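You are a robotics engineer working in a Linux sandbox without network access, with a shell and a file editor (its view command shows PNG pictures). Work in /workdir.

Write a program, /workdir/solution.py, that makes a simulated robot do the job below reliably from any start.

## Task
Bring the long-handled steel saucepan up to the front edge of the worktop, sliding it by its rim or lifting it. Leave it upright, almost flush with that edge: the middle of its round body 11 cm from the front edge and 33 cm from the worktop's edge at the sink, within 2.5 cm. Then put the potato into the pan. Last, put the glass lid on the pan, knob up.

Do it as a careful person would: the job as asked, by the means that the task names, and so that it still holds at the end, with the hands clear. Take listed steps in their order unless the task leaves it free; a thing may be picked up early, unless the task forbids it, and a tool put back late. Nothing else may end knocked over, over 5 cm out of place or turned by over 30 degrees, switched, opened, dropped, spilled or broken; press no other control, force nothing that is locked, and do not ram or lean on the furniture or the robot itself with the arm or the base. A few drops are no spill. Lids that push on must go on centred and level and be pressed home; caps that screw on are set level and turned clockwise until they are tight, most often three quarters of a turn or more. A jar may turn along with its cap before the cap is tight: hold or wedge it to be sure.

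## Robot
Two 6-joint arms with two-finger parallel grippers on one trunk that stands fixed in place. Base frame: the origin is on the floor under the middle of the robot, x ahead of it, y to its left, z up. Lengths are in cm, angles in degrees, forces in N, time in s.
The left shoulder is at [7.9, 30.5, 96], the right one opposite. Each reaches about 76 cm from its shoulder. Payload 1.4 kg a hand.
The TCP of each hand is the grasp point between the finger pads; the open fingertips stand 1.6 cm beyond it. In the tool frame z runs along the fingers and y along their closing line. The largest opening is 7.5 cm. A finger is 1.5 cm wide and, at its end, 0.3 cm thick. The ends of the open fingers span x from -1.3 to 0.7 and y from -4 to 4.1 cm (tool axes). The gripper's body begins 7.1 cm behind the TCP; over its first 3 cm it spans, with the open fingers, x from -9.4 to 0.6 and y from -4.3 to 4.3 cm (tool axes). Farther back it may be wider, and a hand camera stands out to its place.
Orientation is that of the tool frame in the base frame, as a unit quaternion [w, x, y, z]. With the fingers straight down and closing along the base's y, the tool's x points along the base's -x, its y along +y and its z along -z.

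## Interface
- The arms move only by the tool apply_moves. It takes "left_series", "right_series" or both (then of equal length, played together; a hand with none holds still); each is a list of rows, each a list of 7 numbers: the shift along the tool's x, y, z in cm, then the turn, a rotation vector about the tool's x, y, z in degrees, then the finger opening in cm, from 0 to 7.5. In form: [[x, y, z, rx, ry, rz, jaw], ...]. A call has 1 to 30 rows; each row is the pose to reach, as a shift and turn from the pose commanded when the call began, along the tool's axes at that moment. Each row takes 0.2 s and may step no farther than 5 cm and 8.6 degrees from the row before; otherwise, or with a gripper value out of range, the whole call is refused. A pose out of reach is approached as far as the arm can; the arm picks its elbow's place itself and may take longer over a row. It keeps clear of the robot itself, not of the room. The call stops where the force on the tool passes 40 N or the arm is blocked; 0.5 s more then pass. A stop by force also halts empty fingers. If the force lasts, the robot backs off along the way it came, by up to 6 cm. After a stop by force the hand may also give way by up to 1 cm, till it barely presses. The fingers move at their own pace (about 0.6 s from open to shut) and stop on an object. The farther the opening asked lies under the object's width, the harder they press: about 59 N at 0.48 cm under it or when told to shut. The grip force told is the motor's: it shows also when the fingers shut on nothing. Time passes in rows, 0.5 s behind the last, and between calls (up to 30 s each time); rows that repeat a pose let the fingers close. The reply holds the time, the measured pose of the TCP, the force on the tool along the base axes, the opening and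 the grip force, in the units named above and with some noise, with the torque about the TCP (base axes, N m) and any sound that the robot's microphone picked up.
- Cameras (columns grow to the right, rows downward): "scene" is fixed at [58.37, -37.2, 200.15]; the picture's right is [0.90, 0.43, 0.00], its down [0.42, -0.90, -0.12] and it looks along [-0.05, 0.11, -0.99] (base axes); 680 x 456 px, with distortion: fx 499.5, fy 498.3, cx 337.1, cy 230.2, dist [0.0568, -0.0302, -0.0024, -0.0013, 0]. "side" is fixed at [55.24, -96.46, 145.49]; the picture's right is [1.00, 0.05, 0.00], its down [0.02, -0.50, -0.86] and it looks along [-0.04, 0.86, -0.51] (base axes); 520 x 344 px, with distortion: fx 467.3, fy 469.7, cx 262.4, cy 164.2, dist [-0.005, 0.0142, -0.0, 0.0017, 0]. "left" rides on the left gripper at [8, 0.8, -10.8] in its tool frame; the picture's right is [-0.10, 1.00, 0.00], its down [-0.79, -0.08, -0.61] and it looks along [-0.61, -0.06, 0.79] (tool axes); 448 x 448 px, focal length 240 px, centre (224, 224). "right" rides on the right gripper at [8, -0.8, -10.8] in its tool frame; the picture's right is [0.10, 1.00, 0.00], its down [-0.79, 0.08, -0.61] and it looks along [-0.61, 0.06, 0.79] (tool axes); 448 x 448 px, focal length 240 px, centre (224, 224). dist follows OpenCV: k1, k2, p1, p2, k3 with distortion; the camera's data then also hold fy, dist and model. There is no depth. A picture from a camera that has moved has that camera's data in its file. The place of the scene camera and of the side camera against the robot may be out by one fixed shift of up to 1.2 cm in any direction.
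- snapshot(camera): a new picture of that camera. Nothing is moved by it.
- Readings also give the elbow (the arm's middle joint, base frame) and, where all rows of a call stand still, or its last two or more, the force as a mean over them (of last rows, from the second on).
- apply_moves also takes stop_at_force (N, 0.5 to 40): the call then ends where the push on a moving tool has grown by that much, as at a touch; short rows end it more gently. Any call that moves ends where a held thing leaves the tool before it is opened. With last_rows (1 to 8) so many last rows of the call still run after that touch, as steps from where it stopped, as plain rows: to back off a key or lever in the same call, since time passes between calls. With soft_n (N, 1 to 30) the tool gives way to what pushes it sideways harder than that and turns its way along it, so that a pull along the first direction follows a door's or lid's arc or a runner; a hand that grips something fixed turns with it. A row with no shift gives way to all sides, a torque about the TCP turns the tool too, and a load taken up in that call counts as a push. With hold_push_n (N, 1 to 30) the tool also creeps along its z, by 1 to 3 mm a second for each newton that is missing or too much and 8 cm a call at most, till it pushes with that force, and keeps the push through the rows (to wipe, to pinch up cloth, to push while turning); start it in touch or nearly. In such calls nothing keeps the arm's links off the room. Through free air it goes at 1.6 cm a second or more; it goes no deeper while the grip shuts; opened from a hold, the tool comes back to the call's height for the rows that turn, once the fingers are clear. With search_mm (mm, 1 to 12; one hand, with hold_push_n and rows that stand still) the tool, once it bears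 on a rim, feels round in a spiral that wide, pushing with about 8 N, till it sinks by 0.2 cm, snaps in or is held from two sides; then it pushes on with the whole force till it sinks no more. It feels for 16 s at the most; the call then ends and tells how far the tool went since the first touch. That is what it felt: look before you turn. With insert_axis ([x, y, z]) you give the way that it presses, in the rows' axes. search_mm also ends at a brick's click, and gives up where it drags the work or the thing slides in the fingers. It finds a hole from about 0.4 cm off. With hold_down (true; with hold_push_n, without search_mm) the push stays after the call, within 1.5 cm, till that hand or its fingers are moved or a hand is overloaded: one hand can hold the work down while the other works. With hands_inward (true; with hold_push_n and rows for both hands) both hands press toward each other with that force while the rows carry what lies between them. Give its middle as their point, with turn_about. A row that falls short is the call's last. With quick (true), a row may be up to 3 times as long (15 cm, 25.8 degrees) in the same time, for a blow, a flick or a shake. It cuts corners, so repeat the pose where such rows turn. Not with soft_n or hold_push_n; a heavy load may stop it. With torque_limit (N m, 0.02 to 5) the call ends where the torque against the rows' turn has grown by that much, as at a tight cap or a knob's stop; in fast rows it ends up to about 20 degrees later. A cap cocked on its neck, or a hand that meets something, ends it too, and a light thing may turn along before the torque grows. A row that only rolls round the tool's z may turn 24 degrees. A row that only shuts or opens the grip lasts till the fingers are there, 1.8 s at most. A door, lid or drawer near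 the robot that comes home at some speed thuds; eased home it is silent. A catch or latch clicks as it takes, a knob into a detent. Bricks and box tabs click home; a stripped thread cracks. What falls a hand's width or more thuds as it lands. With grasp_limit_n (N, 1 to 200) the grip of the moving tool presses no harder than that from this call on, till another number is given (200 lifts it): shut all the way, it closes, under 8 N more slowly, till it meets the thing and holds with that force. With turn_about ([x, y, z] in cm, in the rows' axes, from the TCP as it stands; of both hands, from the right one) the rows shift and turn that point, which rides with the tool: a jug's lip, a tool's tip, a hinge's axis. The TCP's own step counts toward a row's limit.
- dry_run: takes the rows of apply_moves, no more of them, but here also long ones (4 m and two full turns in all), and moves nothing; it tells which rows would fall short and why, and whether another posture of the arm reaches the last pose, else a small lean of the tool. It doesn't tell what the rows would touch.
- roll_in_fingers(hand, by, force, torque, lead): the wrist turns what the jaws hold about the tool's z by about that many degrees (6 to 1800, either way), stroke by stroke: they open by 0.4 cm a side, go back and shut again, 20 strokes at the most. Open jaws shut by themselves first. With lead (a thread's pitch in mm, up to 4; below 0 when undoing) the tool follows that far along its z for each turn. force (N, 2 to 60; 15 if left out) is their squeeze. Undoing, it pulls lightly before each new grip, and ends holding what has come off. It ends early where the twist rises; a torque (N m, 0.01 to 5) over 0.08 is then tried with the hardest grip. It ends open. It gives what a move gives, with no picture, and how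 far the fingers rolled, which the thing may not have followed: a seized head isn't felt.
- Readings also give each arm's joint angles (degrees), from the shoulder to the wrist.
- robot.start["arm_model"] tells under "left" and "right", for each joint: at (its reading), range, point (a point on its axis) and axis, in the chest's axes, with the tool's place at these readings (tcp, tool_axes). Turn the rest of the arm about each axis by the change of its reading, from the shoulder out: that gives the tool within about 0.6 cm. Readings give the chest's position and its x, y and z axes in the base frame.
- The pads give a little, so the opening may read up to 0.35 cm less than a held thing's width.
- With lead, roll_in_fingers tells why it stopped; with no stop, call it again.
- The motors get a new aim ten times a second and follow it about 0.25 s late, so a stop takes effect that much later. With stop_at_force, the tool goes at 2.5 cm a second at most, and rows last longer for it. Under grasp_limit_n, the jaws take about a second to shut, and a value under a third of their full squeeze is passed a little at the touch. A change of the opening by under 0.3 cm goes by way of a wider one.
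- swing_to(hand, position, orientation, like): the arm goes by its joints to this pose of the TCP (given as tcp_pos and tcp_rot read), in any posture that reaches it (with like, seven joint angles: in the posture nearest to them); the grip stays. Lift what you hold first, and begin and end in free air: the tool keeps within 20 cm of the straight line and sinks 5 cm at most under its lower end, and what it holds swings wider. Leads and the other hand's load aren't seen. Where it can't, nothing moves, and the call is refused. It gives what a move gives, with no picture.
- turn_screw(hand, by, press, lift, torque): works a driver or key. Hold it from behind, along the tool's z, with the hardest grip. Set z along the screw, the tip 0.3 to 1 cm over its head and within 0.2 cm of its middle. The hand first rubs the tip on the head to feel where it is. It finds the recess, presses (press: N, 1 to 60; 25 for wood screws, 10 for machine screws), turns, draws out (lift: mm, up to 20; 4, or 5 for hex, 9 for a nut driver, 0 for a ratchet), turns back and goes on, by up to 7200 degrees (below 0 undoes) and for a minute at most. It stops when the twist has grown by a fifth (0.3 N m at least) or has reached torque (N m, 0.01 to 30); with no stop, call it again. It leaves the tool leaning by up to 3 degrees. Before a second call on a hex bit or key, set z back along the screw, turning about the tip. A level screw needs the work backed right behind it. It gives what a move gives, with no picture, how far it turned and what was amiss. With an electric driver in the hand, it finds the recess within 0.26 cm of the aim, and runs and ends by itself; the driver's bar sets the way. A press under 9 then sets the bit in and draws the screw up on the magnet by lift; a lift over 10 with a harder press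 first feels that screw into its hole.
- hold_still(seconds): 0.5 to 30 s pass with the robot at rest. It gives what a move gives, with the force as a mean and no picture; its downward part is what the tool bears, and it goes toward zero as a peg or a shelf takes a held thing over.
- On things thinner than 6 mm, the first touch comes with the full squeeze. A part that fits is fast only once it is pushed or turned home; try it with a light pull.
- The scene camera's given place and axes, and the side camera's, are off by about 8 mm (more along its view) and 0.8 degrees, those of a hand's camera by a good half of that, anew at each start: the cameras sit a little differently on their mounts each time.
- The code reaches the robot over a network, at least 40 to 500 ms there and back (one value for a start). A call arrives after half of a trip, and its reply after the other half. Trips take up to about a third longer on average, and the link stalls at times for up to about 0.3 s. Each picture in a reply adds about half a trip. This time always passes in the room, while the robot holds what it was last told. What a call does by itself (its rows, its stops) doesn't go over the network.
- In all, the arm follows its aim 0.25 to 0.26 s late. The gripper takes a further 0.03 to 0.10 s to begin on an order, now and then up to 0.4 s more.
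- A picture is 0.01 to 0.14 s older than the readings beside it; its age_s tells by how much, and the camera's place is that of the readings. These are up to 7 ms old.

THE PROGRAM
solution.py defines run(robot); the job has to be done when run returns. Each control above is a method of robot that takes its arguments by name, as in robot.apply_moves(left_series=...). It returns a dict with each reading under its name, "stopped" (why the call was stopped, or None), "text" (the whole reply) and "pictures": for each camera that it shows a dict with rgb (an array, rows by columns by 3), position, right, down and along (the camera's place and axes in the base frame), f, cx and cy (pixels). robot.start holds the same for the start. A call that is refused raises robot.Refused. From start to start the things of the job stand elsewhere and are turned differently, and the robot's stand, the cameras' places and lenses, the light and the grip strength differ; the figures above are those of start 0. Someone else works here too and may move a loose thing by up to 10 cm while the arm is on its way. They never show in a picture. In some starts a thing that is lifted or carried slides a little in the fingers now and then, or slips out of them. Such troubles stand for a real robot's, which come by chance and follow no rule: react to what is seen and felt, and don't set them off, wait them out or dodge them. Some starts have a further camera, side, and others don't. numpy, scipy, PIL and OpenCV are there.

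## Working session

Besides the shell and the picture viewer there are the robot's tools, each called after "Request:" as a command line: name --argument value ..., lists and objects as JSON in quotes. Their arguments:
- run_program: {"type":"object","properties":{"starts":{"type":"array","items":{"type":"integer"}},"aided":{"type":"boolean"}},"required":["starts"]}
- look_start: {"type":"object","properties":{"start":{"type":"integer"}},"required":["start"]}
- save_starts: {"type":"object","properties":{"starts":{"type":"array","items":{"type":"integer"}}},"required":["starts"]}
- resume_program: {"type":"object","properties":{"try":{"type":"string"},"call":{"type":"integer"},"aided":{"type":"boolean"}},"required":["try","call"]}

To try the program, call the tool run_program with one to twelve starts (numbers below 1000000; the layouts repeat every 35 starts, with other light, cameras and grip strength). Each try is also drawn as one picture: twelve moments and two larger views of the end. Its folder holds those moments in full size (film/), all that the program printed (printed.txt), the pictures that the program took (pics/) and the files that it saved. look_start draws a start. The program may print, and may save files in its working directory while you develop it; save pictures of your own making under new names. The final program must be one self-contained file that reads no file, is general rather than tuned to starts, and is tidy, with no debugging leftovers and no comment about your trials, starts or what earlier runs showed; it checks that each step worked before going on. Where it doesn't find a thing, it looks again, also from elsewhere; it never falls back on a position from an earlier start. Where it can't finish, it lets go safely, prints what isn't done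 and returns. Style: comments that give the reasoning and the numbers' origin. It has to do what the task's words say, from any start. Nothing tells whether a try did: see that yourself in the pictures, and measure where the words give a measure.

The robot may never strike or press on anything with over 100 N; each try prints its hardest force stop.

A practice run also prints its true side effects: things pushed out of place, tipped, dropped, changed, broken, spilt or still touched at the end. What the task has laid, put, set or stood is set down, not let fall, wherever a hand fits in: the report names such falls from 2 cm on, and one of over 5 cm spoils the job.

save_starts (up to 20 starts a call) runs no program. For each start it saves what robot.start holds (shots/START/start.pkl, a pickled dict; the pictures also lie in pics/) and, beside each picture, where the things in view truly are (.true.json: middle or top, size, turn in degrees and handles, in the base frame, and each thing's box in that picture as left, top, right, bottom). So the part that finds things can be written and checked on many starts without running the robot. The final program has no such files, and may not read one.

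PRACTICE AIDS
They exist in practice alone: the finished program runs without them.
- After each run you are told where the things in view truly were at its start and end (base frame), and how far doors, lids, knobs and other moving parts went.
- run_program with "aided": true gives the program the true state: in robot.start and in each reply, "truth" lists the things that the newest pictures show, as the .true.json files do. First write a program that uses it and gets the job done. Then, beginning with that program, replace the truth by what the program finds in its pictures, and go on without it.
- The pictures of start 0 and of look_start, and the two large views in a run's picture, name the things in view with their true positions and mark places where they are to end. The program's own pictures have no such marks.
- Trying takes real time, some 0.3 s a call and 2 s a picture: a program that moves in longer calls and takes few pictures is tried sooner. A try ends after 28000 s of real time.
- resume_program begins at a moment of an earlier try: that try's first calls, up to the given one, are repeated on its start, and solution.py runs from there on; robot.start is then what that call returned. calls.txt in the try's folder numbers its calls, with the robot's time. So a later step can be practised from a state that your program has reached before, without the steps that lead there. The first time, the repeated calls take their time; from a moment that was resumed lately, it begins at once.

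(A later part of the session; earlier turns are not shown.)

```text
truly, at the start (base frame, cm): saucepan middle [64.7, 5.1, 94.9], turned -90.0 degrees; long worktop top [42.0, 57.0, 90.0], turned -90.0 degrees; potato middle [41.0, -14.7, 92.6], turned -14.0 degrees; saucepan lid middle [44.0, 44.0, 92.9], turned 5.0 degrees; colander tray middle [55.5, -55.5, 85.2], turned -90.0 degrees; dishwasher power button middle [30.4, 25.0, 79.1], slid to -0.0 (shut 0.0, open 0.2); dishwasher program dial middle [29.5, 19.3, 79.7], turned to 0.0 degrees (shut 0.0, open 240.0); bottle brush middle [58.5, 45.0, 93.2], turned -92.0 degrees; waste cover middle [62.2, -54.2, 67.6], turned -90.0 degrees; dish brush middle [65.5, 42.0, 92.0], turned -86.0 degrees
truly, at the end (base frame, cm): saucepan middle [44.4, 6.4, 94.9], turned -59.0 degrees; long worktop top [42.0, 57.0, 90.0], turned -90.0 degrees; potato middle [38.9, 13.6, 93.1], turned -32.0 degrees; saucepan lid middle [39.9, 12.8, 101.9], turned -40.0 degrees; colander tray middle [55.5, -55.5, 85.2], turned -90.0 degrees; bottle brush middle [58.5, 45.0, 93.2], turned -92.0 degrees
truly, parts that move: dishwasher power button slides from 0 (shut) to 2 (open) mm: -0 at the start, -0 to -0 on the way, -0 at the end; dishwasher program dial turns from 0 (shut) to 240 (open) degrees: 0 at the start, 0 to 0 on the way, 0 at the end; tap spout turns from 0 (shut) to 50 (open) degrees: 0 at the start, 0 to 0 on the way, 0 at the end; cutlery drawer slides from 0 (shut) to 460 (open) mm: 0 at the start, 0 to 0 on the way, 0 at the end; dishwasher start button slides from 0 (shut) to 2 (open) mm: -0 at the start, -0 to -0 on the way, -0 at the end
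0.17 -0.05] [-0.04  0.11  0.08] F [-7.5, -1.6, -2.9] w 7.51  
  left t 113.2 to [44.  44.  95.4] err [0.22 0.05 0.12] [ 0.05 -0.35  0.09] F [-3.9, -0.8, -1.8] w 7.51  
  left t 114.1 to [44.  44.  95.4] err [0.25 0.03 0.04] [ 0.16 -0.08 -0.12] F [-5.8, -1.7, -2.3] w 7.51  
  left fingers 0 3.96 39.7 [44.32 43.83 95.46] [-2.0, 0.2, 0.1] None
TRUE {'name': 'saucepan lid', 'centre': [43.8, 44.5, 92.9], 'size': [18.0, 18.0, 5.8], 'yaw': 5.0, 'tilt': 0, 'foot_top_z': [90.0, 95.8], 'handles': [[43.8, 44.5, 95.2]]}
  left t 119.1 to [ 44.  44. 107.] err [-0.55 -0.36 -0.91] [-1.02  1.97 -0.18] F [-6.9, -3.0, -7.8] w 3.96  
TRUE {'name': 'saucepan lid', 'centre': [42.9, 44.2, 103.5], 'size': [18.0, 18.0, 5.8], 'yaw': 5.0, 'tilt': 2, 'foot_top_z': [100.1, 106.8], 'handles': [[43.0, 44.2, 105.8]]}
  left t 123.4 to [ 40.13  13.51 107.  ] err [ 0.02  0.81 -0.89] [1.92 0.88 0.01] F [-7.8, 4.7, -8.9] w 3.96  
  left t 124.3 to [ 40.13  13.51 107.  ] err [ 0.04  0.2  -0.31] [ 1.01  0.   -0.03] F [-3.2, 2.4, -6.4] w 3.96  
  left t 125.2 to [ 40.13  13.51 107.  ] err [ 0.04 -0.07  0.09] [-0.1  -0.23 -0.14] F [-2.6, 1.1, -5.9] w 3.96  
TRUE {'name': 'saucepan lid', 'centre': [39.6, 12.9, 104.6], 'size': [18.0, 18.0, 5.8], 'yaw': -41.0, 'tilt': 1, 'foot_top_z': [101.4, 107.7], 'handles': [[39.6, 12.9, 106.9]]}
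  left t 127.5 to [ 40.13  13.51 104.7 ] err [ 0.26 -0.21  0.19] [-0.05  0.13 -0.02] F [0.7, 0.4, -2.7] w 3.96  
TRUE {'name': 'saucepan lid', 'centre': [39.8, 12.8, 102.4], 'size': [18.0, 18.0, 5.8], 'yaw': -41.0, 'tilt': 1, 'foot_top_z': [99.2, 105.5], 'handles': [[39.8, 12.7, 104.7]]}
  left t 129.0 to [ 40.13  13.51 103.7 ] err [ 0.27 -0.25  1.05] [-1.32 -1.86  0.39] F [1.2, -1.5, 0.5] w 3.96  
TRUE {'name': 'saucepan lid', 'centre': [39.8, 12.6, 102.3], 'size': [18.0, 18.0, 5.8], 'yaw': -41.0, 'tilt': 0, 'foot_top_z': [99.3, 105.3], 'handles': [[39.8, 12.6, 104.6]]}
  left fingers 7 6.98 0.0 [ 40.39  13.22 104.72] [1.7, -0.4, 2.3] None
  left t 132.2 to [ 37.69  14.53 107.72] err [ 0.3  -0.03 -0.59] [-0.13  0.03  0.08] F [3.2, -1.2, 1.6] w 6.98  
  left t 133.8 to [ 32.59  17.11 109.13] err [ 0.04 -0.13  0.4 ] [-0.43 -1.01 -0.18] F [2.0, -1.4, 3.4] w 6.98  
  left t 137.2 to [ 23.21  54.58 110.  ] err [-0.49 -0.25  0.07] [-0.11  0.81 -0.5 ] F [-0.4, -2.3, -1.5] w 6.98  
TRUE {'name': 'saucepan lid', 'centre': [39.9, 12.8, 101.9], 'size': [18.0, 18.0, 5.8], 'yaw': -40.0, 'tilt': 5, 'foot_top_z': [98.0, 105.7], 'handles': [[40.0, 13.0, 104.2]]}
[40.13 13.51 90.  ]

start 18: the program ran to its end; ended at 158 s after 156 calls; force stops 0; side effects: none; picture: runs/005_start18/film.png
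truly, at the start (base frame, cm): saucepan middle [73.3, -28.8, 94.9], turned -90.0 degrees; long worktop top [52.0, 27.0, 90.0], turned -90.0 degrees; potato middle [51.9, -36.8, 92.6], turned -178.0 degrees; saucepan lid middle [53.9, 4.4, 92.9], turned 4.0 degrees; dishwasher program dial middle [39.5, -10.8, 79.7], turned to 0.0 degrees (shut 0.0, open 240.0); dishwasher power button middle [40.4, -5.0, 79.1], slid to -0.0 (shut 0.0, open 0.2); cutlery drawer middle [58.2, 45.5, 72.7], slid to 0.0 (shut 0.0, open 46.0); bottle brush middle [68.5, 15.0, 93.2], turned -92.0 degrees
truly, at the end (base frame, cm): saucepan middle [55.9, -18.5, 94.9], turned -26.0 degrees; long worktop top [52.0, 27.0, 90.0], turned -90.0 degrees; potato middle [47.6, -15.1, 93.1], turned -158.0 degrees; saucepan lid middle [48.9, -14.2, 101.9], turned -11.0 degrees
truly, parts that move: dishwasher program dial turns from 0 (shut) to 240 (open) degrees: 0 at the start, 0 to 0 on the way, 0 at the end; dishwasher power button slides from 0 (shut) to 2 (open) mm: -0 at the start, -0 to -0 on the way, -0 at the end; cutlery drawer slides from 0 (shut) to 460 (open) mm: 0 at the start, 0 to 0 on the way, 0 at the end
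8 -0.15] [-0.24  0.11 -0.12] F [-7.0, -4.5, -1.4] w 7.49  
  right t 136.4 to [54.   7.  95.4] err [0.1  0.16 0.15] [ 0.13 -0.19 -0.1 ] F [-6.6, -5.5, -1.3] w 7.49  
  right t 137.2 to [54.   7.  95.4] err [0.1  0.11 0.14] [ 0.12 -0.15  0.19] F [1.5, 0.6, 1.4] w 7.49  
  right fingers 0 4.01 34.9 [54.04  6.93 95.19] [0.2, 0.9, 0.6] None
TRUE {'name': 'saucepan lid', 'centre': [53.9, 7.1, 92.9], 'size': [18.0, 18.0, 5.8], 'yaw': 6.0, 'tilt': 0, 'foot_top_z': [90.0, 95.8], 'handles': [[53.9, 7.1, 95.2]]}
  right t 141.8 to [ 54.   7. 107.] err [-0.65 -0.45 -2.34] [-2.86  3.49  0.1 ] F [-12.1, -9.6, -10.5] w 4.01  
TRUE {'name': 'saucepan lid', 'centre': [53.2, 6.6, 102.3], 'size': [18.0, 18.0, 5.8], 'yaw': 6.0, 'tilt': 4, 'foot_top_z': [98.5, 106.1], 'handles': [[53.3, 6.7, 104.6]]}
  right t 144.8 to [ 48.67 -14.3  107.  ] err [-0.15  0.06 -1.71] [0.77 1.38 0.09] F [6.7, 3.7, 0.7] w 4.01  
  right t 145.6 to [ 48.67 -14.3  107.  ] err [-0.26 -0.08 -0.83] [0.19 0.86 0.13] F [-1.7, -0.2, -7.8] w 4.01  
  right t 146.4 to [ 48.67 -14.3  107.  ] err [ 0.11 -0.07  0.61] [ 0.1  -0.66 -0.45] F [-0.4, -1.9, -5.2] w 4.01  
TRUE {'name': 'saucepan lid', 'centre': [48.7, -14.3, 105.5], 'size': [18.0, 18.0, 5.8], 'yaw': -11.0, 'tilt': 2, 'foot_top_z': [102.2, 108.8], 'handles': [[48.7, -14.3, 107.8]]}
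  right t 148.5 to [ 48.67 -14.3  104.7 ] err [0.09 0.   0.61] [ 0.14 -0.29 -0.13] F [3.2, 0.6, -0.6] w 4.01  
TRUE {'name': 'saucepan lid', 'centre': [48.7, -14.2, 103.2], 'size': [18.0, 18.0, 5.8], 'yaw': -11.0, 'tilt': 1, 'foot_top_z': [100.0, 106.4], 'handles': [[48.7, -14.2, 105.5]]}
  right t 150.0 to [ 48.67 -14.3  103.7 ] err [0.29 0.17 0.52] [ 0.36 -0.93 -0.08] F [2.6, 0.6, 0.4] w 4.01  
TRUE {'name': 'saucepan lid', 'centre': [48.9, -14.1, 102.2], 'size': [18.0, 18.0, 5.8], 'yaw': -11.0, 'tilt': 2, 'foot_top_z': [98.7, 105.6], 'handles': [[48.9, -14.1, 104.5]]}
  right fingers 7 7.02 0.2 [ 49.45 -13.97 104.81] [1.2, -0.4, -0.7] None
  right t 152.8 to [ 46.63 -15.   107.81] err [0.25 0.05 0.29] [ 0.33 -1.3   0.06] F [-1.1, -1.4, -4.1] w 7.02  
  right t 154.1 to [ 41.25 -17.02 110.1 ] err [0.32 0.04 0.99] [ 0.46 -1.12  0.01] F [2.8, 0.7, 1.9] w 7.02  
  right t 157.6 to [ 23.23 -54.55 110.  ] err [-0.01  0.23  0.03] [-0.05  0.11  0.71] F [-1.5, 3.9, -4.6] w 7.02  
TRUE {'name': 'saucepan lid', 'centre': [48.9, -14.2, 101.9], 'size': [18.0, 18.0, 5.8], 'yaw': -11.0, 'tilt': 5, 'foot_top_z': [98.0, 105.7], 'handles': [[48.8, -14.3, 104.2]]}
[ 48.44 -14.86  90.  ]

start 26: the program ran to its end; ended at 125 s after 112 calls; force stops 0; side effects: none; picture: runs/005_start26/film.png
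truly, at the start (base frame, cm): saucepan middle [70.7, -34.4, 94.9], turned -90.0 degrees; long worktop top [47.0, 27.0, 90.0], turned -90.0 degrees; potato middle [52.6, -43.9, 92.6], turned -116.0 degrees; saucepan lid middle [50.0, 8.0, 92.9], turned -90.0 degrees; dishwasher start button middle [35.4, -38.6, 79.1], slid to -0.0 (shut 0.0, open 0.2); dishwasher program dial middle [34.5, -10.8, 79.7], turned to 0.0 degrees (shut 0.0, open 240.0); cutlery drawer middle [53.2, 45.5, 72.7], slid to 0.0 (shut 0.0, open 46.0); bottle brush middle [63.5, 15.0, 93.2], turned -92.0 degrees
truly, at the end (base frame, cm): saucepan middle [51.0, -17.0, 94.9], turned -23.0 degrees; long worktop top [47.0, 27.0, 90.0], turned -90.0 degrees; potato middle [42.5, -14.4, 93.1], turned 24.0 degrees; saucepan lid middle [43.3, -13.6, 101.6], turned -112.0 degrees
truly, parts that move: dishwasher start button slides from 0 (shut) to 2 (open) mm: -0 at the start, -0 to -0 on the way, -0 at the end; dishwasher program dial turns from 0 (shut) to 240 (open) degrees: 0 at the start, 0 to 0 on the way, 0 at the end; cutlery drawer slides from 0 (shut) to 460 (open) mm: 0 at the start, 0 to 0 on the way, 0 at the end
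[ 0.2   0.51 -0.37] F [0.0, -0.1, -0.2] w 7.51  
  left t 101.5 to [47.32  9.34 97.9 ] err [ 0.01  0.04 -0.14] [0.24 0.02 0.1 ] F [-3.0, 2.6, -2.0] w 7.51  
  left t 102.8 to [50.   8.  95.4] err [-0.03  0.02  0.06] [-0.   -0.08  0.24] F [-6.0, 3.9, -1.4] w 7.51  
  left fingers 0 4.0 49.9 [50.14  7.96 95.65] [-1.3, 1.6, 1.6] None
TRUE {'name': 'saucepan lid', 'centre': [49.9, 7.8, 92.9], 'size': [18.0, 18.0, 5.8], 'yaw': -90.0, 'tilt': 0, 'foot_top_z': [90.0, 95.8], 'handles': [[49.9, 7.8, 95.2]]}
  left t 106.5 to [ 50.   8. 107.] err [-0.49  0.23 -2.86] [ 2.06  4.17 -0.01] F [-5.2, 3.6, -7.5] w 4.0  
TRUE {'name': 'saucepan lid', 'centre': [49.0, 8.1, 101.4], 'size': [18.0, 18.0, 5.8], 'yaw': -90.0, 'tilt': 5, 'foot_top_z': [97.4, 105.3], 'handles': [[49.2, 8.1, 103.7]]}
  left t 109.7 to [ 43.42 -13.62 107.  ] err [-0.08  0.48  1.15] [ 0.74 -1.23  0.18] F [-5.2, 6.5, -7.4] w 3.97  
  left t 110.4 to [ 43.42 -13.62 107.  ] err [0.01 0.03 0.5 ] [-0.01 -0.55 -0.23] F [-0.1, 0.1, -1.3] w 3.97  
  left t 111.2 to [ 43.42 -13.62 107.  ] err [ 0.04 -0.16 -0.16] [ 0.11 -0.04 -0.28] F [-3.2, 4.1, -2.8] w 3.97  
TRUE {'name': 'saucepan lid', 'centre': [43.1, -14.1, 103.5], 'size': [18.0, 18.0, 5.8], 'yaw': -112.0, 'tilt': 5, 'foot_top_z': [99.7, 107.3], 'handles': [[43.0, -14.2, 105.8]]}
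  left t 113.0 to [ 43.42 -13.62 104.7 ] err [ 0.12 -0.16  0.8 ] [-0.68 -0.52  0.29] F [3.2, -3.2, 2.7] w 3.97  
TRUE {'name': 'saucepan lid', 'centre': [43.3, -14.1, 102.2], 'size': [18.0, 18.0, 5.8], 'yaw': -112.0, 'tilt': 4, 'foot_top_z': [98.4, 106.0], 'handles': [[43.2, -14.2, 104.5]]}
  left t 114.5 to [ 43.42 -13.62 103.7 ] err [ 0.16 -0.21  1.62] [-1.96 -1.23  0.22] F [1.2, 0.3, 5.5] w 3.97  
TRUE {'name': 'saucepan lid', 'centre': [43.4, -14.1, 102.1], 'size': [18.0, 18.0, 5.8], 'yaw': -112.0, 'tilt': 4, 'foot_top_z': [98.4, 105.9], 'handles': [[43.2, -14.2, 104.4]]}
  left fingers 7 6.96 0.1 [ 43.57 -13.66 105.3 ] [0.9, -0.2, 0.3] None
  left t 118.1 to [ 41.62 -11.38 108.3 ] err [ 0.79 -0.85 -0.73] [-0.76 -1.46 -0.33] F [3.3, -2.9, 0.2] w 6.96  
  left t 119.3 to [ 38.5   -7.68 109.57] err [ 0.1  -0.08  0.2 ] [-0.18 -0.15 -0.11] F [4.3, -4.6, 2.2] w 6.96  
  left t 124.4 to [ 23.22  54.57 110.  ] err [-0.14  0.03  0.22] [-0.15  0.17 -1.  ] F [-0.8, -3.0, -4.5] w 6.96  
TRUE {'name': 'saucepan lid', 'centre': [43.3, -13.6, 101.6], 'size': [18.0, 18.0, 5.8], 'yaw': -112.0, 'tilt': 0, 'foot_top_z': [98.6, 104.6], 'handles': [[43.3, -13.7, 103.9]]}
[ 43.36 -13.76  90.  ]

start 2: the program ran to its end; ended at 145 s after 149 calls; force stops 0; side effects: none; picture: runs/005_start2/film.png
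truly, at the start (base frame, cm): saucepan middle [64.9, -2.2, 94.9], turned -90.0 degrees; long worktop top [42.0, 57.0, 90.0], turned -90.0 degrees; potato middle [42.6, -9.5, 92.6], turned -14.0 degrees; saucepan lid middle [43.5, 34.5, 92.9], turned -96.0 degrees; colander tray middle [55.5, -55.5, 85.2], turned -90.0 degrees; dishwasher power button middle [30.4, 25.0, 79.1], slid to -0.0 (shut 0.0, open 0.2); dishwasher program dial middle [29.5, 19.3, 79.7], turned to 0.0 degrees (shut 0.0, open 240.0); bottle brush middle [58.5, 45.0, 93.2], turned -92.0 degrees; waste cover middle [62.2, -54.2, 67.6], turned -90.0 degrees; dish brush middle [65.5, 42.0, 92.0], turned -86.0 degrees
truly, at the end (base frame, cm): saucepan middle [44.4, 8.0, 94.9], turned -51.0 degrees; long worktop top [42.0, 57.0, 90.0], turned -90.0 degrees; potato middle [36.6, 15.9, 93.1], turned -30.0 degrees; saucepan lid middle [39.1, 14.4, 101.5], turned -128.0 degrees; colander tray middle [55.5, -55.5, 85.2], turned -90.0 degrees; bottle brush middle [58.5, 45.0, 93.2], turned -92.0 degrees
truly, parts that move: dishwasher power button slides from 0 (shut) to 2 (open) mm: -0 at the start, -0 to -0 on the way, -0 at the end; dishwasher program dial turns from 0 (shut) to 240 (open) degrees: 0 at the start, 0 to 0 on the way, 0 at the end; tap spout turns from 0 (shut) to 50 (open) degrees: 0 at the start, 0 to 0 on the way, 0 at the end; cutlery drawer slides from 0 (shut) to 460 (open) mm: 0 at the start, 0 to 0 on the way, 0 at the end; dishwasher start button slides from 0 (shut) to 2 (open) mm: -0 at the start, -0 to -0 on the way, -0 at the end
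-0.14 -0.09] [-0.1   0.27  0.07] F [-3.2, 1.0, -1.5] w 7.51  
  left t 123.0 to [43.6 37.2 95.4] err [0.17 0.   0.03] [ 0.1  -0.05 -0.13] F [1.6, 1.4, 1.7] w 7.51  
  left t 123.8 to [43.6 37.2 95.4] err [0.19 0.04 0.03] [ 0.11 -0.16 -0.14] F [1.5, 0.0, 1.0] w 7.51  
  left fingers 0 3.98 35.2 [43.8  37.19 95.42] [-2.5, 0.6, -0.7] None
TRUE {'name': 'saucepan lid', 'centre': [43.5, 37.3, 92.9], 'size': [18.0, 18.0, 5.8], 'yaw': -93.0, 'tilt': 0, 'foot_top_z': [90.0, 95.8], 'handles': [[43.5, 37.3, 95.2]]}
  left t 128.6 to [ 43.6  37.2 107. ] err [-0.58 -0.27 -0.79] [-0.44  1.77 -0.09] F [-9.6, -0.9, -9.2] w 3.98  
TRUE {'name': 'saucepan lid', 'centre': [42.7, 37.1, 103.6], 'size': [18.0, 18.0, 5.8], 'yaw': -93.0, 'tilt': 2, 'foot_top_z': [100.3, 107.0], 'handles': [[42.7, 37.2, 106.0]]}
  left t 131.7 to [ 39.18  14.45 107.  ] err [ 0.07  0.55 -0.53] [1.28 0.6  0.25] F [-5.7, 3.0, -7.3] w 3.98  
  left t 132.5 to [ 39.18  14.45 107.  ] err [ 0.17  0.18 -0.09] [0.36 0.07 0.07] F [1.8, -0.9, -1.5] w 3.98  
  left t 133.3 to [ 39.18  14.45 107.  ] err [ 0.02 -0.11 -0.08] [ 0.32  0.07 -0.28] F [-1.0, 1.5, -4.8] w 3.98  
TRUE {'name': 'saucepan lid', 'centre': [39.0, 14.2, 104.4], 'size': [18.0, 18.0, 5.8], 'yaw': -129.0, 'tilt': 1, 'foot_top_z': [101.1, 107.6], 'handles': [[39.0, 14.1, 106.7]]}
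  left t 135.1 to [ 39.18  14.45 104.7 ] err [ 0.12 -0.07 -0.05] [0.41 0.42 0.18] F [2.2, -0.6, -1.6] w 3.98  
TRUE {'name': 'saucepan lid', 'centre': [39.1, 14.1, 102.1], 'size': [18.0, 18.0, 5.8], 'yaw': -128.0, 'tilt': 1, 'foot_top_z': [98.8, 105.3], 'handles': [[39.1, 14.1, 104.4]]}
  left t 136.2 to [ 39.18  14.45 103.7 ] err [0.08 0.04 0.59] [-0.3  -1.1   0.22] F [2.9, -1.8, 2.2] w 3.98  
TRUE {'name': 'saucepan lid', 'centre': [39.1, 14.3, 101.8], 'size': [18.0, 18.0, 5.8], 'yaw': -128.0, 'tilt': 2, 'foot_top_z': [98.5, 105.1], 'handles': [[39.1, 14.2, 104.1]]}
  left fingers 7 7.02 0.1 [ 39.26  14.54 104.27] [-0.2, -1.6, 0.1] None
  left t 139.8 to [ 36.54  15.81 107.27] err [ 0.52 -0.2  -0.09] [-1.12 -1.43 -0.17] F [-1.2, 0.3, -4.7] w 7.02  
  left t 141.0 to [ 31.63  18.15 109.18] err [ 0.31 -0.16  0.56] [-0.56 -0.99 -0.1 ] F [2.0, -1.1, 3.7] w 7.02  
  left t 144.4 to [ 23.19  54.56 110.  ] err [-0.77 -0.25 -0.03] [-0.12  0.68 -0.65] F [-0.4, -3.6, -3.4] w 7.02  
TRUE {'name': 'saucepan lid', 'centre': [39.1, 14.4, 101.5], 'size': [18.0, 18.0, 5.8], 'yaw': -128.0, 'tilt': 0, 'foot_top_z': [98.6, 104.5], 'handles': [[39.1, 14.4, 103.8]]}
[39.18 14.45 90.  ]

start 31: the program ran to its end; ended at 147 s after 113 calls; force stops 0; side effects: none; picture: runs/005_start31/film.png
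truly, at the start (base frame, cm): saucepan middle [62.2, -7.7, 94.9], turned -90.0 degrees; long worktop top [42.0, 47.0, 90.0], turned -90.0 degrees; potato middle [35.3, -24.6, 92.6], turned 149.0 degrees; saucepan lid middle [43.4, 29.5, 92.9], turned -179.0 degrees; colander tray middle [55.5, -65.5, 85.2], turned -90.0 degrees; bottle brush middle [58.5, 35.0, 93.2], turned -92.0 degrees; waste cover middle [62.2, -64.2, 67.6], turned -90.0 degrees; dishwasher power button middle [30.4, 15.0, 79.1], slid to -0.0 (shut 0.0, open 0.2); dishwasher program dial middle [29.5, 9.3, 79.7], turned to 0.0 degrees (shut 0.0, open 240.0); cutlery drawer middle [48.2, 65.5, 72.7], slid to 0.0 (shut 0.0, open 46.0)
truly, at the end (base frame, cm): saucepan middle [44.1, -0.8, 94.9], turned -56.0 degrees; long worktop top [42.0, 47.0, 90.0], turned -90.0 degrees; potato middle [38.8, 5.2, 93.1], turned -134.0 degrees; saucepan lid middle [42.6, 29.4, 92.9], turned -180.0 degrees; colander tray middle [55.5, -65.5, 85.2], turned -90.0 degrees; bottle brush middle [58.5, 35.0, 93.2], turned -92.0 degrees
truly, parts that move: dishwasher power button slides from 0 (shut) to 2 (open) mm: -0 at the start, -0 to -0 on the way, -0 at the end; dishwasher program dial turns from 0 (shut) to 240 (open) degrees: 0 at the start, 0 to 0 on the way, 0 at the end; cutlery drawer slides from 0 (shut) to 460 (open) mm: 0 at the start, 0 to 0 on the way, 0 at the end
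 [-0.02 -0.11  0.09] [-0.16 -0.07 -0.11] F [-4.3, 1.5, -1.1] w 7.52  
  left fingers 0 4.05 25.8 [43.67 29.42 95.48] [-3.3, -0.8, 1.0] None
TRUE {'name': 'saucepan lid', 'centre': [43.4, 29.4, 92.9], 'size': [18.0, 18.0, 5.8], 'yaw': -179.0, 'tilt': 0, 'foot_top_z': [90.0, 95.8], 'handles': [[43.4, 29.4, 95.2]]}
  left t 125.4 to [ 43.4  29.5 107. ] err [ 0.13 -0.03 -1.21] [ 0.06 -0.29 -0.06] F [-0.5, 0.4, -2.1] w 1.1 stopped in row 6 (left hand): the held thing left the tool; the commanded pose is now the measured one 
TRUE {'name': 'saucepan lid', 'centre': [42.6, 29.4, 92.9], 'size': [18.0, 18.0, 5.8], 'yaw': -180.0, 'tilt': 0, 'foot_top_z': [90.0, 95.8], 'handles': [[42.6, 29.4, 95.2]]}
  left t 129.3 to [ 39.46   6.08 107.  ] err [-0.02  0.31  0.35] [-0.07 -0.66  0.53] F [-6.3, 6.7, -6.3] w 0.0  
  left t 130.2 to [ 39.46   6.08 107.  ] err [-0.08  0.07  0.28] [-0.19 -0.53  0.12] F [-1.1, 2.0, 1.4] w 0.0  
  left t 131.2 to [ 39.46   6.08 107.  ] err [ 0.   -0.02 -0.25] [0.19 0.2  0.02] F [-0.6, 1.2, -0.5] w 0.0  
TRUE {'name': 'saucepan lid', 'centre': [42.6, 29.4, 92.9], 'size': [18.0, 18.0, 5.8], 'yaw': -180.0, 'tilt': 0, 'foot_top_z': [90.0, 95.8], 'handles': [[42.6, 29.4, 95.2]]}
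  left t 134.0 to [ 39.46   6.08 104.7 ] err [ 0.12 -0.23 -0.58] [ 0.75  1.13 -0.04] F [6.0, -2.9, 4.0] w 0.0  
TRUE {'name': 'saucepan lid', 'centre': [42.6, 29.4, 92.9], 'size': [18.0, 18.0, 5.8], 'yaw': -180.0, 'tilt': 0, 'foot_top_z': [90.0, 95.8], 'handles': [[42.6, 29.4, 95.2]]}
  left t 135.4 to [ 39.46   6.08 103.7 ] err [-0.02 -0.09 -0.06] [ 0.06  0.09 -0.14] F [4.4, -3.0, 3.1] w 0.0  
TRUE {'name': 'saucepan lid', 'centre': [42.6, 29.4, 92.9], 'size': [18.0, 18.0, 5.8], 'yaw': -180.0, 'tilt': 0, 'foot_top_z': [90.0, 95.8], 'handles': [[42.6, 29.4, 95.2]]}
  left fingers 7 7.02 0.0 [ 39.43   5.98 103.54] [3.5, -3.2, 2.0] None
  left t 139.2 to [ 36.99   7.72 106.54] err [ 0.15 -0.08 -0.06] [-0.36 -0.03 -0.1 ] F [0.9, -1.7, -2.0] w 7.02  
  left t 140.9 to [ 32.26  11.13 108.48] err [ 0.06 -0.05  0.35] [-0.37 -0.49 -0.15] F [2.9, -4.8, 6.0] w 7.02  
  left t 142.2 to [ 32.32  11.08 110.  ] err [-0.35  0.26  0.07] [-0.08 -0.24 -0.02] F [-2.4, 1.0, -2.4] w 7.02  
  left t 146.2 to [ 23.2   54.56 110.  ] err [ 0.26 -0.28  0.14] [-0.16  0.9  -0.49] F [-1.3, 1.0, 0.2] w 7.02  
TRUE {'name': 'saucepan lid', 'centre': [42.6, 29.4, 92.9], 'size': [18.0, 18.0, 5.8], 'yaw': -180.0, 'tilt': 0, 'foot_top_z': [90.0, 95.8], 'handles': [[42.6, 29.4, 95.2]]}
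[39.46  6.08 90.  ]

start 11: the program ran to its end; ended at 194 s after 132 calls; force stops 0; side effects: none; picture: runs/005_start11/film.png
truly, at the start (base frame, cm): saucepan middle [68.3, -19.5, 94.9], turned -90.0 degrees; long worktop top [52.0, 37.0, 90.0], turned -90.0 degrees; potato middle [49.1, -28.7, 92.6], turned -78.0 degrees; saucepan lid middle [52.9, 23.4, 92.9], turned -177.0 degrees; dishwasher start button middle [40.4, -28.5, 79.1], slid to -0.0 (shut 0.0, open 0.2); dishwasher power button middle [40.4, 5.1, 79.1], slid to -0.0 (shut 0.0, open 0.2); bottle brush middle [68.5, 25.0, 93.2], turned -92.0 degrees; cutlery drawer middle [58.2, 55.5, 72.7], slid to 0.0 (shut 0.0, open 46.0)
truly, at the end (base frame, cm): saucepan middle [53.1, -11.3, 94.9], turned -46.0 degrees; long worktop top [52.0, 37.0, 90.0], turned -90.0 degrees; potato middle [47.7, -5.3, 93.1], turned -148.0 degrees; saucepan lid middle [47.7, -4.9, 101.8], turned 143.0 degrees; dishwasher start button middle [40.4, -28.5, 79.1], slid to -0.0 (shut 0.0, open 0.2)
truly, parts that move: dishwasher start button slides from 0 (shut) to 2 (open) mm: -0 at the start, -0 to -0 on the way, -0 at the end; dishwasher power button slides from 0 (shut) to 2 (open) mm: -0 at the start, -0 to -0 on the way, -0 at the end; cutlery drawer slides from 0 (shut) to 460 (open) mm: 0 at the start, 0 to 0 on the way, 0 at the end; dishwasher program dial turns from 0 (shut) to 240 (open) degrees: 0 at the start, 0 to 0 on the way, 0 at the end
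 -0.35] [-0.03  0.44 -0.21] F [-1.1, 1.7, -3.3] w 7.48  
  left t 158.8 to [51.3  28.59 97.9 ] err [-0.5  -0.13  0.26] [-0.1   0.33 -0.36] F [-6.3, 0.6, -1.7] w 7.48  
  left t 159.9 to [51.3  28.59 97.9 ] err [-0.01 -0.09 -0.05] [-0.02  0.08  0.05] F [-6.3, 0.7, -2.0] w 7.48  
  left t 162.6 to [54.3 28.5 95.4] err [0.12 0.08 0.04] [-0.11 -0.18  0.26] F [-8.1, -0.5, -1.5] w 7.48  
  left fingers 0 3.94 51.4 [54.9  28.46 95.96] [-2.5, 0.5, 0.2] None
TRUE {'name': 'saucepan lid', 'centre': [54.4, 28.4, 92.9], 'size': [18.0, 18.0, 5.8], 'yaw': -177.0, 'tilt': 0, 'foot_top_z': [90.0, 95.8], 'handles': [[54.4, 28.4, 95.2]]}
  left t 167.9 to [ 54.3  28.5 107. ] err [-0.75  0.05 -1.95] [0.1  4.03 0.19] F [-9.0, 0.1, -9.4] w 3.94  
TRUE {'name': 'saucepan lid', 'centre': [52.8, 28.5, 102.1], 'size': [18.0, 18.0, 5.8], 'yaw': -178.0, 'tilt': 5, 'foot_top_z': [98.3, 106.0], 'handles': [[53.0, 28.5, 104.4]]}
  left t 173.4 to [ 47.33  -5.33 107.  ] err [ 0.14  0.64 -0.67] [ 1.78 -0.26  0.1 ] F [-10.5, 9.7, -11.2] w 3.94  
  left t 174.7 to [ 47.33  -5.33 107.  ] err [0.05 0.14 0.01] [ 0.74 -0.19 -0.21] F [3.6, -3.4, 0.3] w 3.94  
TRUE {'name': 'saucepan lid', 'centre': [47.3, -4.1, 103.7], 'size': [18.0, 18.0, 5.8], 'yaw': 143.0, 'tilt': 3, 'foot_top_z': [100.2, 107.2], 'handles': [[47.3, -4.2, 106.0]]}
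  left t 178.3 to [ 47.33  -5.33 104.7 ] err [ 0.53 -0.46  0.78] [-0.83 -1.81 -0.06] F [5.0, -3.9, 3.1] w 3.94  
TRUE {'name': 'saucepan lid', 'centre': [47.9, -4.7, 102.1], 'size': [18.0, 18.0, 5.8], 'yaw': 143.0, 'tilt': 1, 'foot_top_z': [98.9, 105.3], 'handles': [[47.9, -4.7, 104.4]]}
  left t 180.8 to [ 47.33  -5.33 103.7 ] err [ 0.46 -0.47  1.67] [-1.67 -2.86 -0.26] F [-4.6, 3.4, -1.9] w 3.94  
TRUE {'name': 'saucepan lid', 'centre': [47.9, -4.7, 102.1], 'size': [18.0, 18.0, 5.8], 'yaw': 143.0, 'tilt': 2, 'foot_top_z': [98.9, 105.3], 'handles': [[47.8, -4.8, 104.4]]}
  left fingers 7 7.02 0.2 [ 47.71  -5.73 105.29] [-1.0, 0.6, 0.4] None
  left t 185.2 to [ 45.43  -3.78 108.29] err [ 0.05 -0.18 -0.89] [ 0.71  1.17 -0.04] F [7.1, -7.2, 3.6] w 7.02  
  left t 187.2 to [ 40.92  -0.06 109.4 ] err [-0.09  0.12 -0.13] [0.29 0.49 0.09] F [5.1, -4.2, 3.5] w 7.02  
  left t 192.7 to [ 23.21  54.58 110.  ] err [-0.3  -0.27 -0.76] [-1.08  0.01 -0.4 ] F [-0.6, -3.6, -3.8] w 7.02  
TRUE {'name': 'saucepan lid', 'centre': [47.7, -4.9, 101.8], 'size': [18.0, 18.0, 5.8], 'yaw': 143.0, 'tilt': 4, 'foot_top_z': [98.1, 105.5], 'handles': [[47.6, -5.0, 104.2]]}
[47.33 -5.33 90.  ]

start 16: the program ran to its end; ended at 124 s after 112 calls; force stops 0; side effects: none; picture: runs/005_start16/film.png
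truly, at the start (base frame, cm): saucepan middle [68.1, -20.4, 94.9], turned -90.0 degrees; long worktop top [47.0, 42.0, 90.0], turned -90.0 degrees; potato middle [43.7, -24.5, 92.6], turned -166.0 degrees; saucepan lid middle [49.5, 20.3, 92.9], turned -91.0 degrees; dishwasher start button middle [35.4, -23.6, 79.1], slid to -0.0 (shut 0.0, open 0.2); dishwasher program dial middle [34.5, 4.3, 79.7], turned to 0.0 degrees (shut 0.0, open 240.0); bottle brush middle [63.5, 30.0, 93.2], turned -92.0 degrees; cutlery drawer middle [53.2, 60.5, 72.7], slid to 0.0 (shut 0.0, open 46.0); dish brush middle [70.5, 27.0, 92.0], turned -86.0 degrees
truly, at the end (base frame, cm): saucepan middle [48.6, -6.4, 94.9], turned -48.0 degrees; long worktop top [47.0, 42.0, 90.0], turned -90.0 degrees; potato middle [42.5, -1.1, 93.1], turned -142.0 degrees; saucepan lid middle [43.2, -0.2, 101.6], turned -118.0 degrees
truly, parts that move: dishwasher start button slides from 0 (shut) to 2 (open) mm: -0 at the start, -0 to -0 on the way, -0 at the end; dishwasher program dial turns from 0 (shut) to 240 (open) degrees: 0 at the start, 0 to 0 on the way, 0 at the end; cutlery drawer slides from 0 (shut) to 460 (open) mm: 0 at the start, 0 to 0 on the way, 0 at the end
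 -0.11] [ 0.1   0.2  -0.29] F [2.4, 0.4, 0.7] w 7.49  
  left t 102.5 to [46.57 20.95 97.9 ] err [-0.61  0.1   0.11] [-0.28  0.02 -0.28] F [-5.6, 1.2, -3.7] w 7.49  
  left t 103.3 to [46.57 20.95 97.9 ] err [ 0.03 -0.05 -0.09] [-0.27 -0.23 -0.39] F [-5.3, 1.6, -2.5] w 7.49  
  left t 104.7 to [49.5 20.3 95.4] err [ 0.04 -0.05  0.09] [ 0.07 -0.13  0.08] F [-4.4, 1.5, 0.4] w 7.49  
  left fingers 0 4.02 51.3 [49.74 20.18 95.6 ] [-3.0, 1.3, 0.9] None
TRUE {'name': 'saucepan lid', 'centre': [49.5, 20.4, 92.9], 'size': [18.0, 18.0, 5.8], 'yaw': -91.0, 'tilt': 0, 'foot_top_z': [90.0, 95.8], 'handles': [[49.5, 20.4, 95.2]]}
  left t 108.6 to [ 49.5  20.3 107. ] err [-0.37  0.21 -1.09] [0.48 2.23 0.36] F [-5.7, 0.9, -8.0] w 4.01  
TRUE {'name': 'saucepan lid', 'centre': [48.8, 20.6, 103.2], 'size': [18.0, 18.0, 5.8], 'yaw': -91.0, 'tilt': 2, 'foot_top_z': [99.9, 106.6], 'handles': [[48.9, 20.6, 105.6]]}
  left t 111.8 to [ 43.05  -0.23 107.  ] err [-0.11  0.32 -0.3 ] [ 0.96 -0.17 -0.04] F [1.1, -1.1, -2.1] w 4.01  
  left t 112.7 to [ 43.05  -0.23 107.  ] err [0.03 0.02 0.03] [ 0.58  0.04 -0.22] F [-0.5, 0.2, -4.1] w 4.01  
TRUE {'name': 'saucepan lid', 'centre': [43.0, 0.2, 104.2], 'size': [18.0, 18.0, 5.8], 'yaw': -118.0, 'tilt': 1, 'foot_top_z': [101.0, 107.4], 'handles': [[43.0, 0.1, 106.5]]}
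  left t 114.6 to [ 43.05  -0.23 104.7 ] err [ 0.19 -0.28 -0.18] [ 0.46  0.24 -0.02] F [5.1, -3.8, 1.8] w 4.01  
TRUE {'name': 'saucepan lid', 'centre': [43.2, -0.1, 101.6], 'size': [18.0, 18.0, 5.8], 'yaw': -118.0, 'tilt': 1, 'foot_top_z': [98.6, 104.7], 'handles': [[43.2, -0.2, 103.9]]}
  left t 115.7 to [ 43.05  -0.23 103.7 ] err [ 0.22 -0.22  0.76] [-1.01 -1.28  0.06] F [5.9, -4.1, 6.2] w 4.01  
TRUE {'name': 'saucepan lid', 'centre': [43.2, -0.2, 101.6], 'size': [18.0, 18.0, 5.8], 'yaw': -118.0, 'tilt': 0, 'foot_top_z': [98.6, 104.6], 'handles': [[43.1, -0.2, 103.9]]}
  left fingers 7 7.04 0.2 [ 43.36  -0.55 104.51] [3.7, -2.9, 2.0] None
  left t 118.7 to [ 41.04   1.35 107.51] err [ 0.28 -0.23  0.07] [-0.81 -0.87 -0.03] F [7.2, -6.4, 5.0] w 7.04  
  left t 119.9 to [ 36.67   4.91 109.58] err [ 0.15 -0.16  0.26] [-0.22 -0.31 -0.03] F [4.8, -3.8, 3.8] w 7.04  
  left t 124.2 to [ 23.21  54.57 110.  ] err [-0.29  0.19 -0.16] [-0.39  0.41 -0.66] F [-1.9, -3.7, -6.1] w 7.04  
TRUE {'name': 'saucepan lid', 'centre': [43.2, -0.2, 101.6], 'size': [18.0, 18.0, 5.8], 'yaw': -118.0, 'tilt': 0, 'foot_top_z': [98.6, 104.6], 'handles': [[43.1, -0.2, 103.9]]}
[43.05 -0.23 90.  ]

start 23: the program ran to its end; ended at 134 s after 120 calls; force stops 1, the hardest at 40 N; side effects: saucepan lid was let fall 5 cm into its place; picture: runs/005_start23/film.png
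truly, at the start (base frame, cm): saucepan middle [68.7, -34.3, 94.9], turned -90.0 degrees; long worktop top [47.0, 22.0, 90.0], turned -90.0 degrees; potato middle [38.7, -46.9, 92.6], turned -125.0 degrees; saucepan lid middle [49.0, 5.4, 92.9], turned -3.0 degrees; dishwasher start button middle [35.4, -43.5, 79.1], slid to -0.0 (shut 0.0, open 0.2); bottle brush middle [63.5, 10.0, 93.2], turned -92.0 degrees; dishwasher program dial middle [34.5, -15.7, 79.7], turned to 0.0 degrees (shut 0.0, open 240.0); cutlery drawer middle [53.2, 40.5, 72.7], slid to 0.0 (shut 0.0, open 46.0); dishwasher power button middle [35.4, -9.9, 79.1], slid to -0.0 (shut 0.0, open 0.2)
truly, at the end (base frame, cm): saucepan middle [50.0, -48.9, 94.9], turned -79.0 degrees; long worktop top [47.0, 22.0, 90.0], turned -90.0 degrees; potato middle [49.0, -39.5, 92.8], turned 176.0 degrees; saucepan lid middle [49.4, -23.8, 96.7], turned -34.0 degrees
truly, parts that move: dishwasher start button slides from 0 (shut) to 2 (open) mm: -0 at the start, -0 to -0 on the way, -0 at the end; dishwasher program dial turns from 0 (shut) to 240 (open) degrees: 0 at the start, 0 to 0 on the way, 0 at the end; cutlery drawer slides from 0 (shut) to 460 (open) mm: 0 at the start, 0 to 0 on the way, 0 at the end; dishwasher power button slides from 0 (shut) to 2 (open) mm: -0 at the start, -0 to -0 on the way, -0 at the end
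] [ 0.63 -0.45 -0.05] F [-7.1, -6.2, -0.9] w 7.52  
  right t 111.5 to [49.   5.4 95.4] err [0.27 0.57 0.78] [ 1.52 -1.11  0.01] F [-6.0, -5.4, 1.8] w 7.52  
  right t 112.3 to [49.   5.4 95.4] err [0.36 0.42 0.78] [ 1.47 -0.97 -0.01] F [-1.4, -0.4, 2.3] w 7.52  
  right fingers 0 3.95 32.0 [49.31  6.28 96.36] [-4.3, -2.4, 1.9] None
TRUE {'name': 'saucepan lid', 'centre': [49.6, 5.3, 92.9], 'size': [18.0, 18.0, 5.8], 'yaw': -3.0, 'tilt': 0, 'foot_top_z': [90.0, 95.8], 'handles': [[49.6, 5.3, 95.2]]}
  right t 117.1 to [ 49.    5.4 107. ] err [-0.6  -0.97 -4.23] [-5.84  5.18 -1.07] F [-11.1, -9.0, -8.8] w 3.95  
TRUE {'name': 'saucepan lid', 'centre': [48.3, 3.1, 99.4], 'size': [18.0, 18.0, 5.8], 'yaw': -6.0, 'tilt': 11, 'foot_top_z': [94.2, 104.5], 'handles': [[48.6, 3.4, 101.6]]}
  right t 121.0 to [ 49.02 -24.93 107.  ] err [-0.13  1.02 -1.35] [1.65 2.36 0.31] F [5.5, 2.9, -0.3] w 3.93  
  right t 122.0 to [ 49.02 -24.93 107.  ] err [-0.18 -0.31 -0.11] [-0.45  0.33 -0.09] F [5.6, 0.8, 0.9] w 3.93  
  right t 122.8 to [ 49.02 -24.93 107.  ] err [-0.02 -0.27 -0.01] [-0.39 -0.02 -0.19] F [1.8, 0.2, -2.7] w 3.93  
TRUE {'name': 'saucepan lid', 'centre': [48.7, -25.5, 103.7], 'size': [18.0, 18.0, 5.8], 'yaw': -37.0, 'tilt': 2, 'foot_top_z': [100.3, 107.1], 'handles': [[48.8, -25.4, 106.1]]}
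  right t 125.0 to [ 49.02 -24.93 104.7 ] err [ 0.36 -0.1   0.75] [-0.03 -1.54  0.06] F [7.1, 0.4, 3.4] w 3.93  
TRUE {'name': 'saucepan lid', 'centre': [49.2, -25.3, 102.2], 'size': [18.0, 18.0, 5.8], 'yaw': -37.0, 'tilt': 1, 'foot_top_z': [99.1, 105.2], 'handles': [[49.2, -25.3, 104.5]]}
  right t 126.5 to [ 49.02 -24.93 103.7 ] err [ 0.49 -0.09  1.62] [ 0.09 -2.82 -0.04] F [0.7, -0.2, 0.8] w 3.95  
TRUE {'name': 'saucepan lid', 'centre': [49.4, -25.3, 102.1], 'size': [18.0, 18.0, 5.8], 'yaw': -37.0, 'tilt': 1, 'foot_top_z': [99.0, 105.2], 'handles': [[49.4, -25.3, 104.5]]}
  right fingers 7 7.04 0.1 [ 49.59 -24.97 105.34] [1.3, 0.1, 1.6] None
  right t 129.5 to [ 46.61 -25.32 108.34] err [ 0.24  0.   -0.37] [ 0.22 -0.24  0.1 ] F [2.4, 0.2, -0.5] w 7.04  
  right t 130.9 to [ 40.89 -26.02 109.97] err [0.25 0.07 0.58] [ 0.1  -0.87 -0.11] F [3.3, -0.3, 2.4] w 7.04  
  right t 134.1 to [ 23.2  -54.57 110.  ] err [-0.38 -0.04 -0.01] [0.08 0.37 0.29] F [-1.3, 4.1, -5.5] w 7.04  
TRUE {'name': 'saucepan lid', 'centre': [49.4, -23.8, 96.7], 'size': [18.0, 18.0, 5.8], 'yaw': -34.0, 'tilt': 33, 'foot_top_z': [87.5, 106.0], 'handles': [[49.4, -22.5, 98.7]]}
[ 48.42 -40.75  90.  ]

start 10: the program ran to its end; ended at 171 s after 115 calls; force stops 0; side effects: none; picture: runs/005_start10/film.png
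truly, at the start (base frame, cm): saucepan middle [66.7, -25.5, 94.9], turned -90.0 degrees; long worktop top [42.0, 27.0, 90.0], turned -90.0 degrees; potato middle [46.2, -41.8, 92.6], turned -70.0 degrees; saucepan lid middle [45.0, 8.0, 92.9], turned -90.0 degrees; dishwasher start button middle [30.4, -38.6, 79.1], slid to -0.0 (shut 0.0, open 0.2); bottle brush middle [58.5, 15.0, 93.2], turned -92.0 degrees; cutlery drawer middle [48.2, 45.5, 72.7], slid to 0.0 (shut 0.0, open 46.0); dish brush middle [65.5, 12.0, 92.0], turned -86.0 degrees; dishwasher program dial middle [29.5, -10.8, 79.7], turned to 0.0 degrees (shut 0.0, open 240.0)
truly, at the end (base frame, cm): saucepan middle [44.5, -19.8, 94.9], turned -34.0 degrees; long worktop top [42.0, 27.0, 90.0], turned -90.0 degrees; potato middle [36.3, -16.0, 93.1], turned 24.0 degrees; saucepan lid middle [37.4, -16.2, 101.9], turned -115.0 degrees
truly, parts that move: dishwasher start button slides from 0 (shut) to 2 (open) mm: -0 at the start, -0 to -0 on the way, -0 at the end; cutlery drawer slides from 0 (shut) to 460 (open) mm: 0 at the start, 0 to 0 on the way, 0 at the end; dishwasher program dial turns from 0 (shut) to 240 (open) degrees: 0 at the start, 0 to 0 on the way, 0 at the end
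 [-0.1  -0.09  0.27] F [-3.3, 1.3, -0.6] w 7.51  
  left t 136.6 to [45.   8.  95.4] err [ 0.33 -0.18  0.24] [-0.1  -0.67 -0.06] F [-3.8, 0.1, -0.8] w 7.51  
  left t 137.7 to [45.   8.  95.4] err [ 0.35 -0.04  0.2 ] [-0.2  -0.43 -0.28] F [0.2, -2.1, 0.2] w 7.51  
  left fingers 0 3.97 58.4 [45.32  8.01 95.57] [0.2, 0.1, 0.2] None
TRUE {'name': 'saucepan lid', 'centre': [44.9, 7.9, 92.9], 'size': [18.0, 18.0, 5.8], 'yaw': -90.0, 'tilt': 0, 'foot_top_z': [90.0, 95.8], 'handles': [[44.9, 7.9, 95.2]]}
  left t 143.4 to [ 45.   8. 107.] err [-0.87  0.59 -2.87] [ 2.53  4.32 -0.38] F [-4.0, 3.0, -7.4] w 3.97  
TRUE {'name': 'saucepan lid', 'centre': [43.5, 8.7, 101.4], 'size': [18.0, 18.0, 5.8], 'yaw': -90.0, 'tilt': 5, 'foot_top_z': [97.4, 105.5], 'handles': [[43.7, 8.6, 103.7]]}
  left t 148.1 to [ 37.62 -15.16 107.  ] err [0.12 0.38 1.1 ] [ 0.37 -1.08  0.52] F [-6.2, 11.2, -10.7] w 3.97  
  left t 149.2 to [ 37.62 -15.16 107.  ] err [0.01 0.08 0.61] [ 0.23 -0.76 -0.09] F [1.5, -2.5, -0.8] w 3.97  
  left t 150.3 to [ 37.62 -15.16 107.  ] err [ 0.02 -0.01 -0.1 ] [ 0.14 -0.14 -0.12] F [3.4, -5.9, 2.1] w 3.97  
TRUE {'name': 'saucepan lid', 'centre': [37.1, -15.5, 103.7], 'size': [18.0, 18.0, 5.8], 'yaw': -116.0, 'tilt': 1, 'foot_top_z': [100.5, 106.9], 'handles': [[37.1, -15.5, 106.0]]}
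  left t 154.1 to [ 37.62 -15.16 104.7 ] err [ 0.41 -0.81  0.71] [-1.68 -0.64 -0.15] F [6.1, -9.7, 5.6] w 3.97  
TRUE {'name': 'saucepan lid', 'centre': [37.4, -16.4, 102.2], 'size': [18.0, 18.0, 5.8], 'yaw': -116.0, 'tilt': 1, 'foot_top_z': [99.1, 105.4], 'handles': [[37.4, -16.4, 104.6]]}
  left t 156.4 to [ 37.62 -15.16 103.7 ] err [ 0.26 -0.7   1.64] [-3.06 -1.3  -0.05] F [4.4, -4.0, 5.1] w 3.97  
TRUE {'name': 'saucepan lid', 'centre': [37.4, -16.3, 102.3], 'size': [18.0, 18.0, 5.8], 'yaw': -116.0, 'tilt': 3, 'foot_top_z': [98.7, 105.8], 'handles': [[37.3, -16.2, 104.6]]}
  left fingers 7 6.99 0.0 [ 37.81 -15.88 105.32] [0.5, 0.7, -0.3] None
  left t 161.7 to [ 36.09 -13.42 108.32] err [ 0.31 -0.1  -0.85] [ 1.33 -0.11 -0.15] F [3.6, -4.0, 0.9] w 6.99  
  left t 163.8 to [ 32.96  -8.6  109.47] err [-0.03  0.1   0.22] [-0.07 -0.14 -0.02] F [4.1, -5.1, 2.4] w 6.99  
  left t 169.9 to [ 23.22  54.57 110.  ] err [-0.17  0.06  0.27] [ 0.05  0.11 -0.71] F [-0.8, 0.6, -1.3] w 6.99  
TRUE {'name': 'saucepan lid', 'centre': [37.4, -16.2, 101.9], 'size': [18.0, 18.0, 5.8], 'yaw': -115.0, 'tilt': 6, 'foot_top_z': [98.0, 105.8], 'handles': [[37.4, -16.0, 104.2]]}
[ 37.62 -15.16  90.  ]
```

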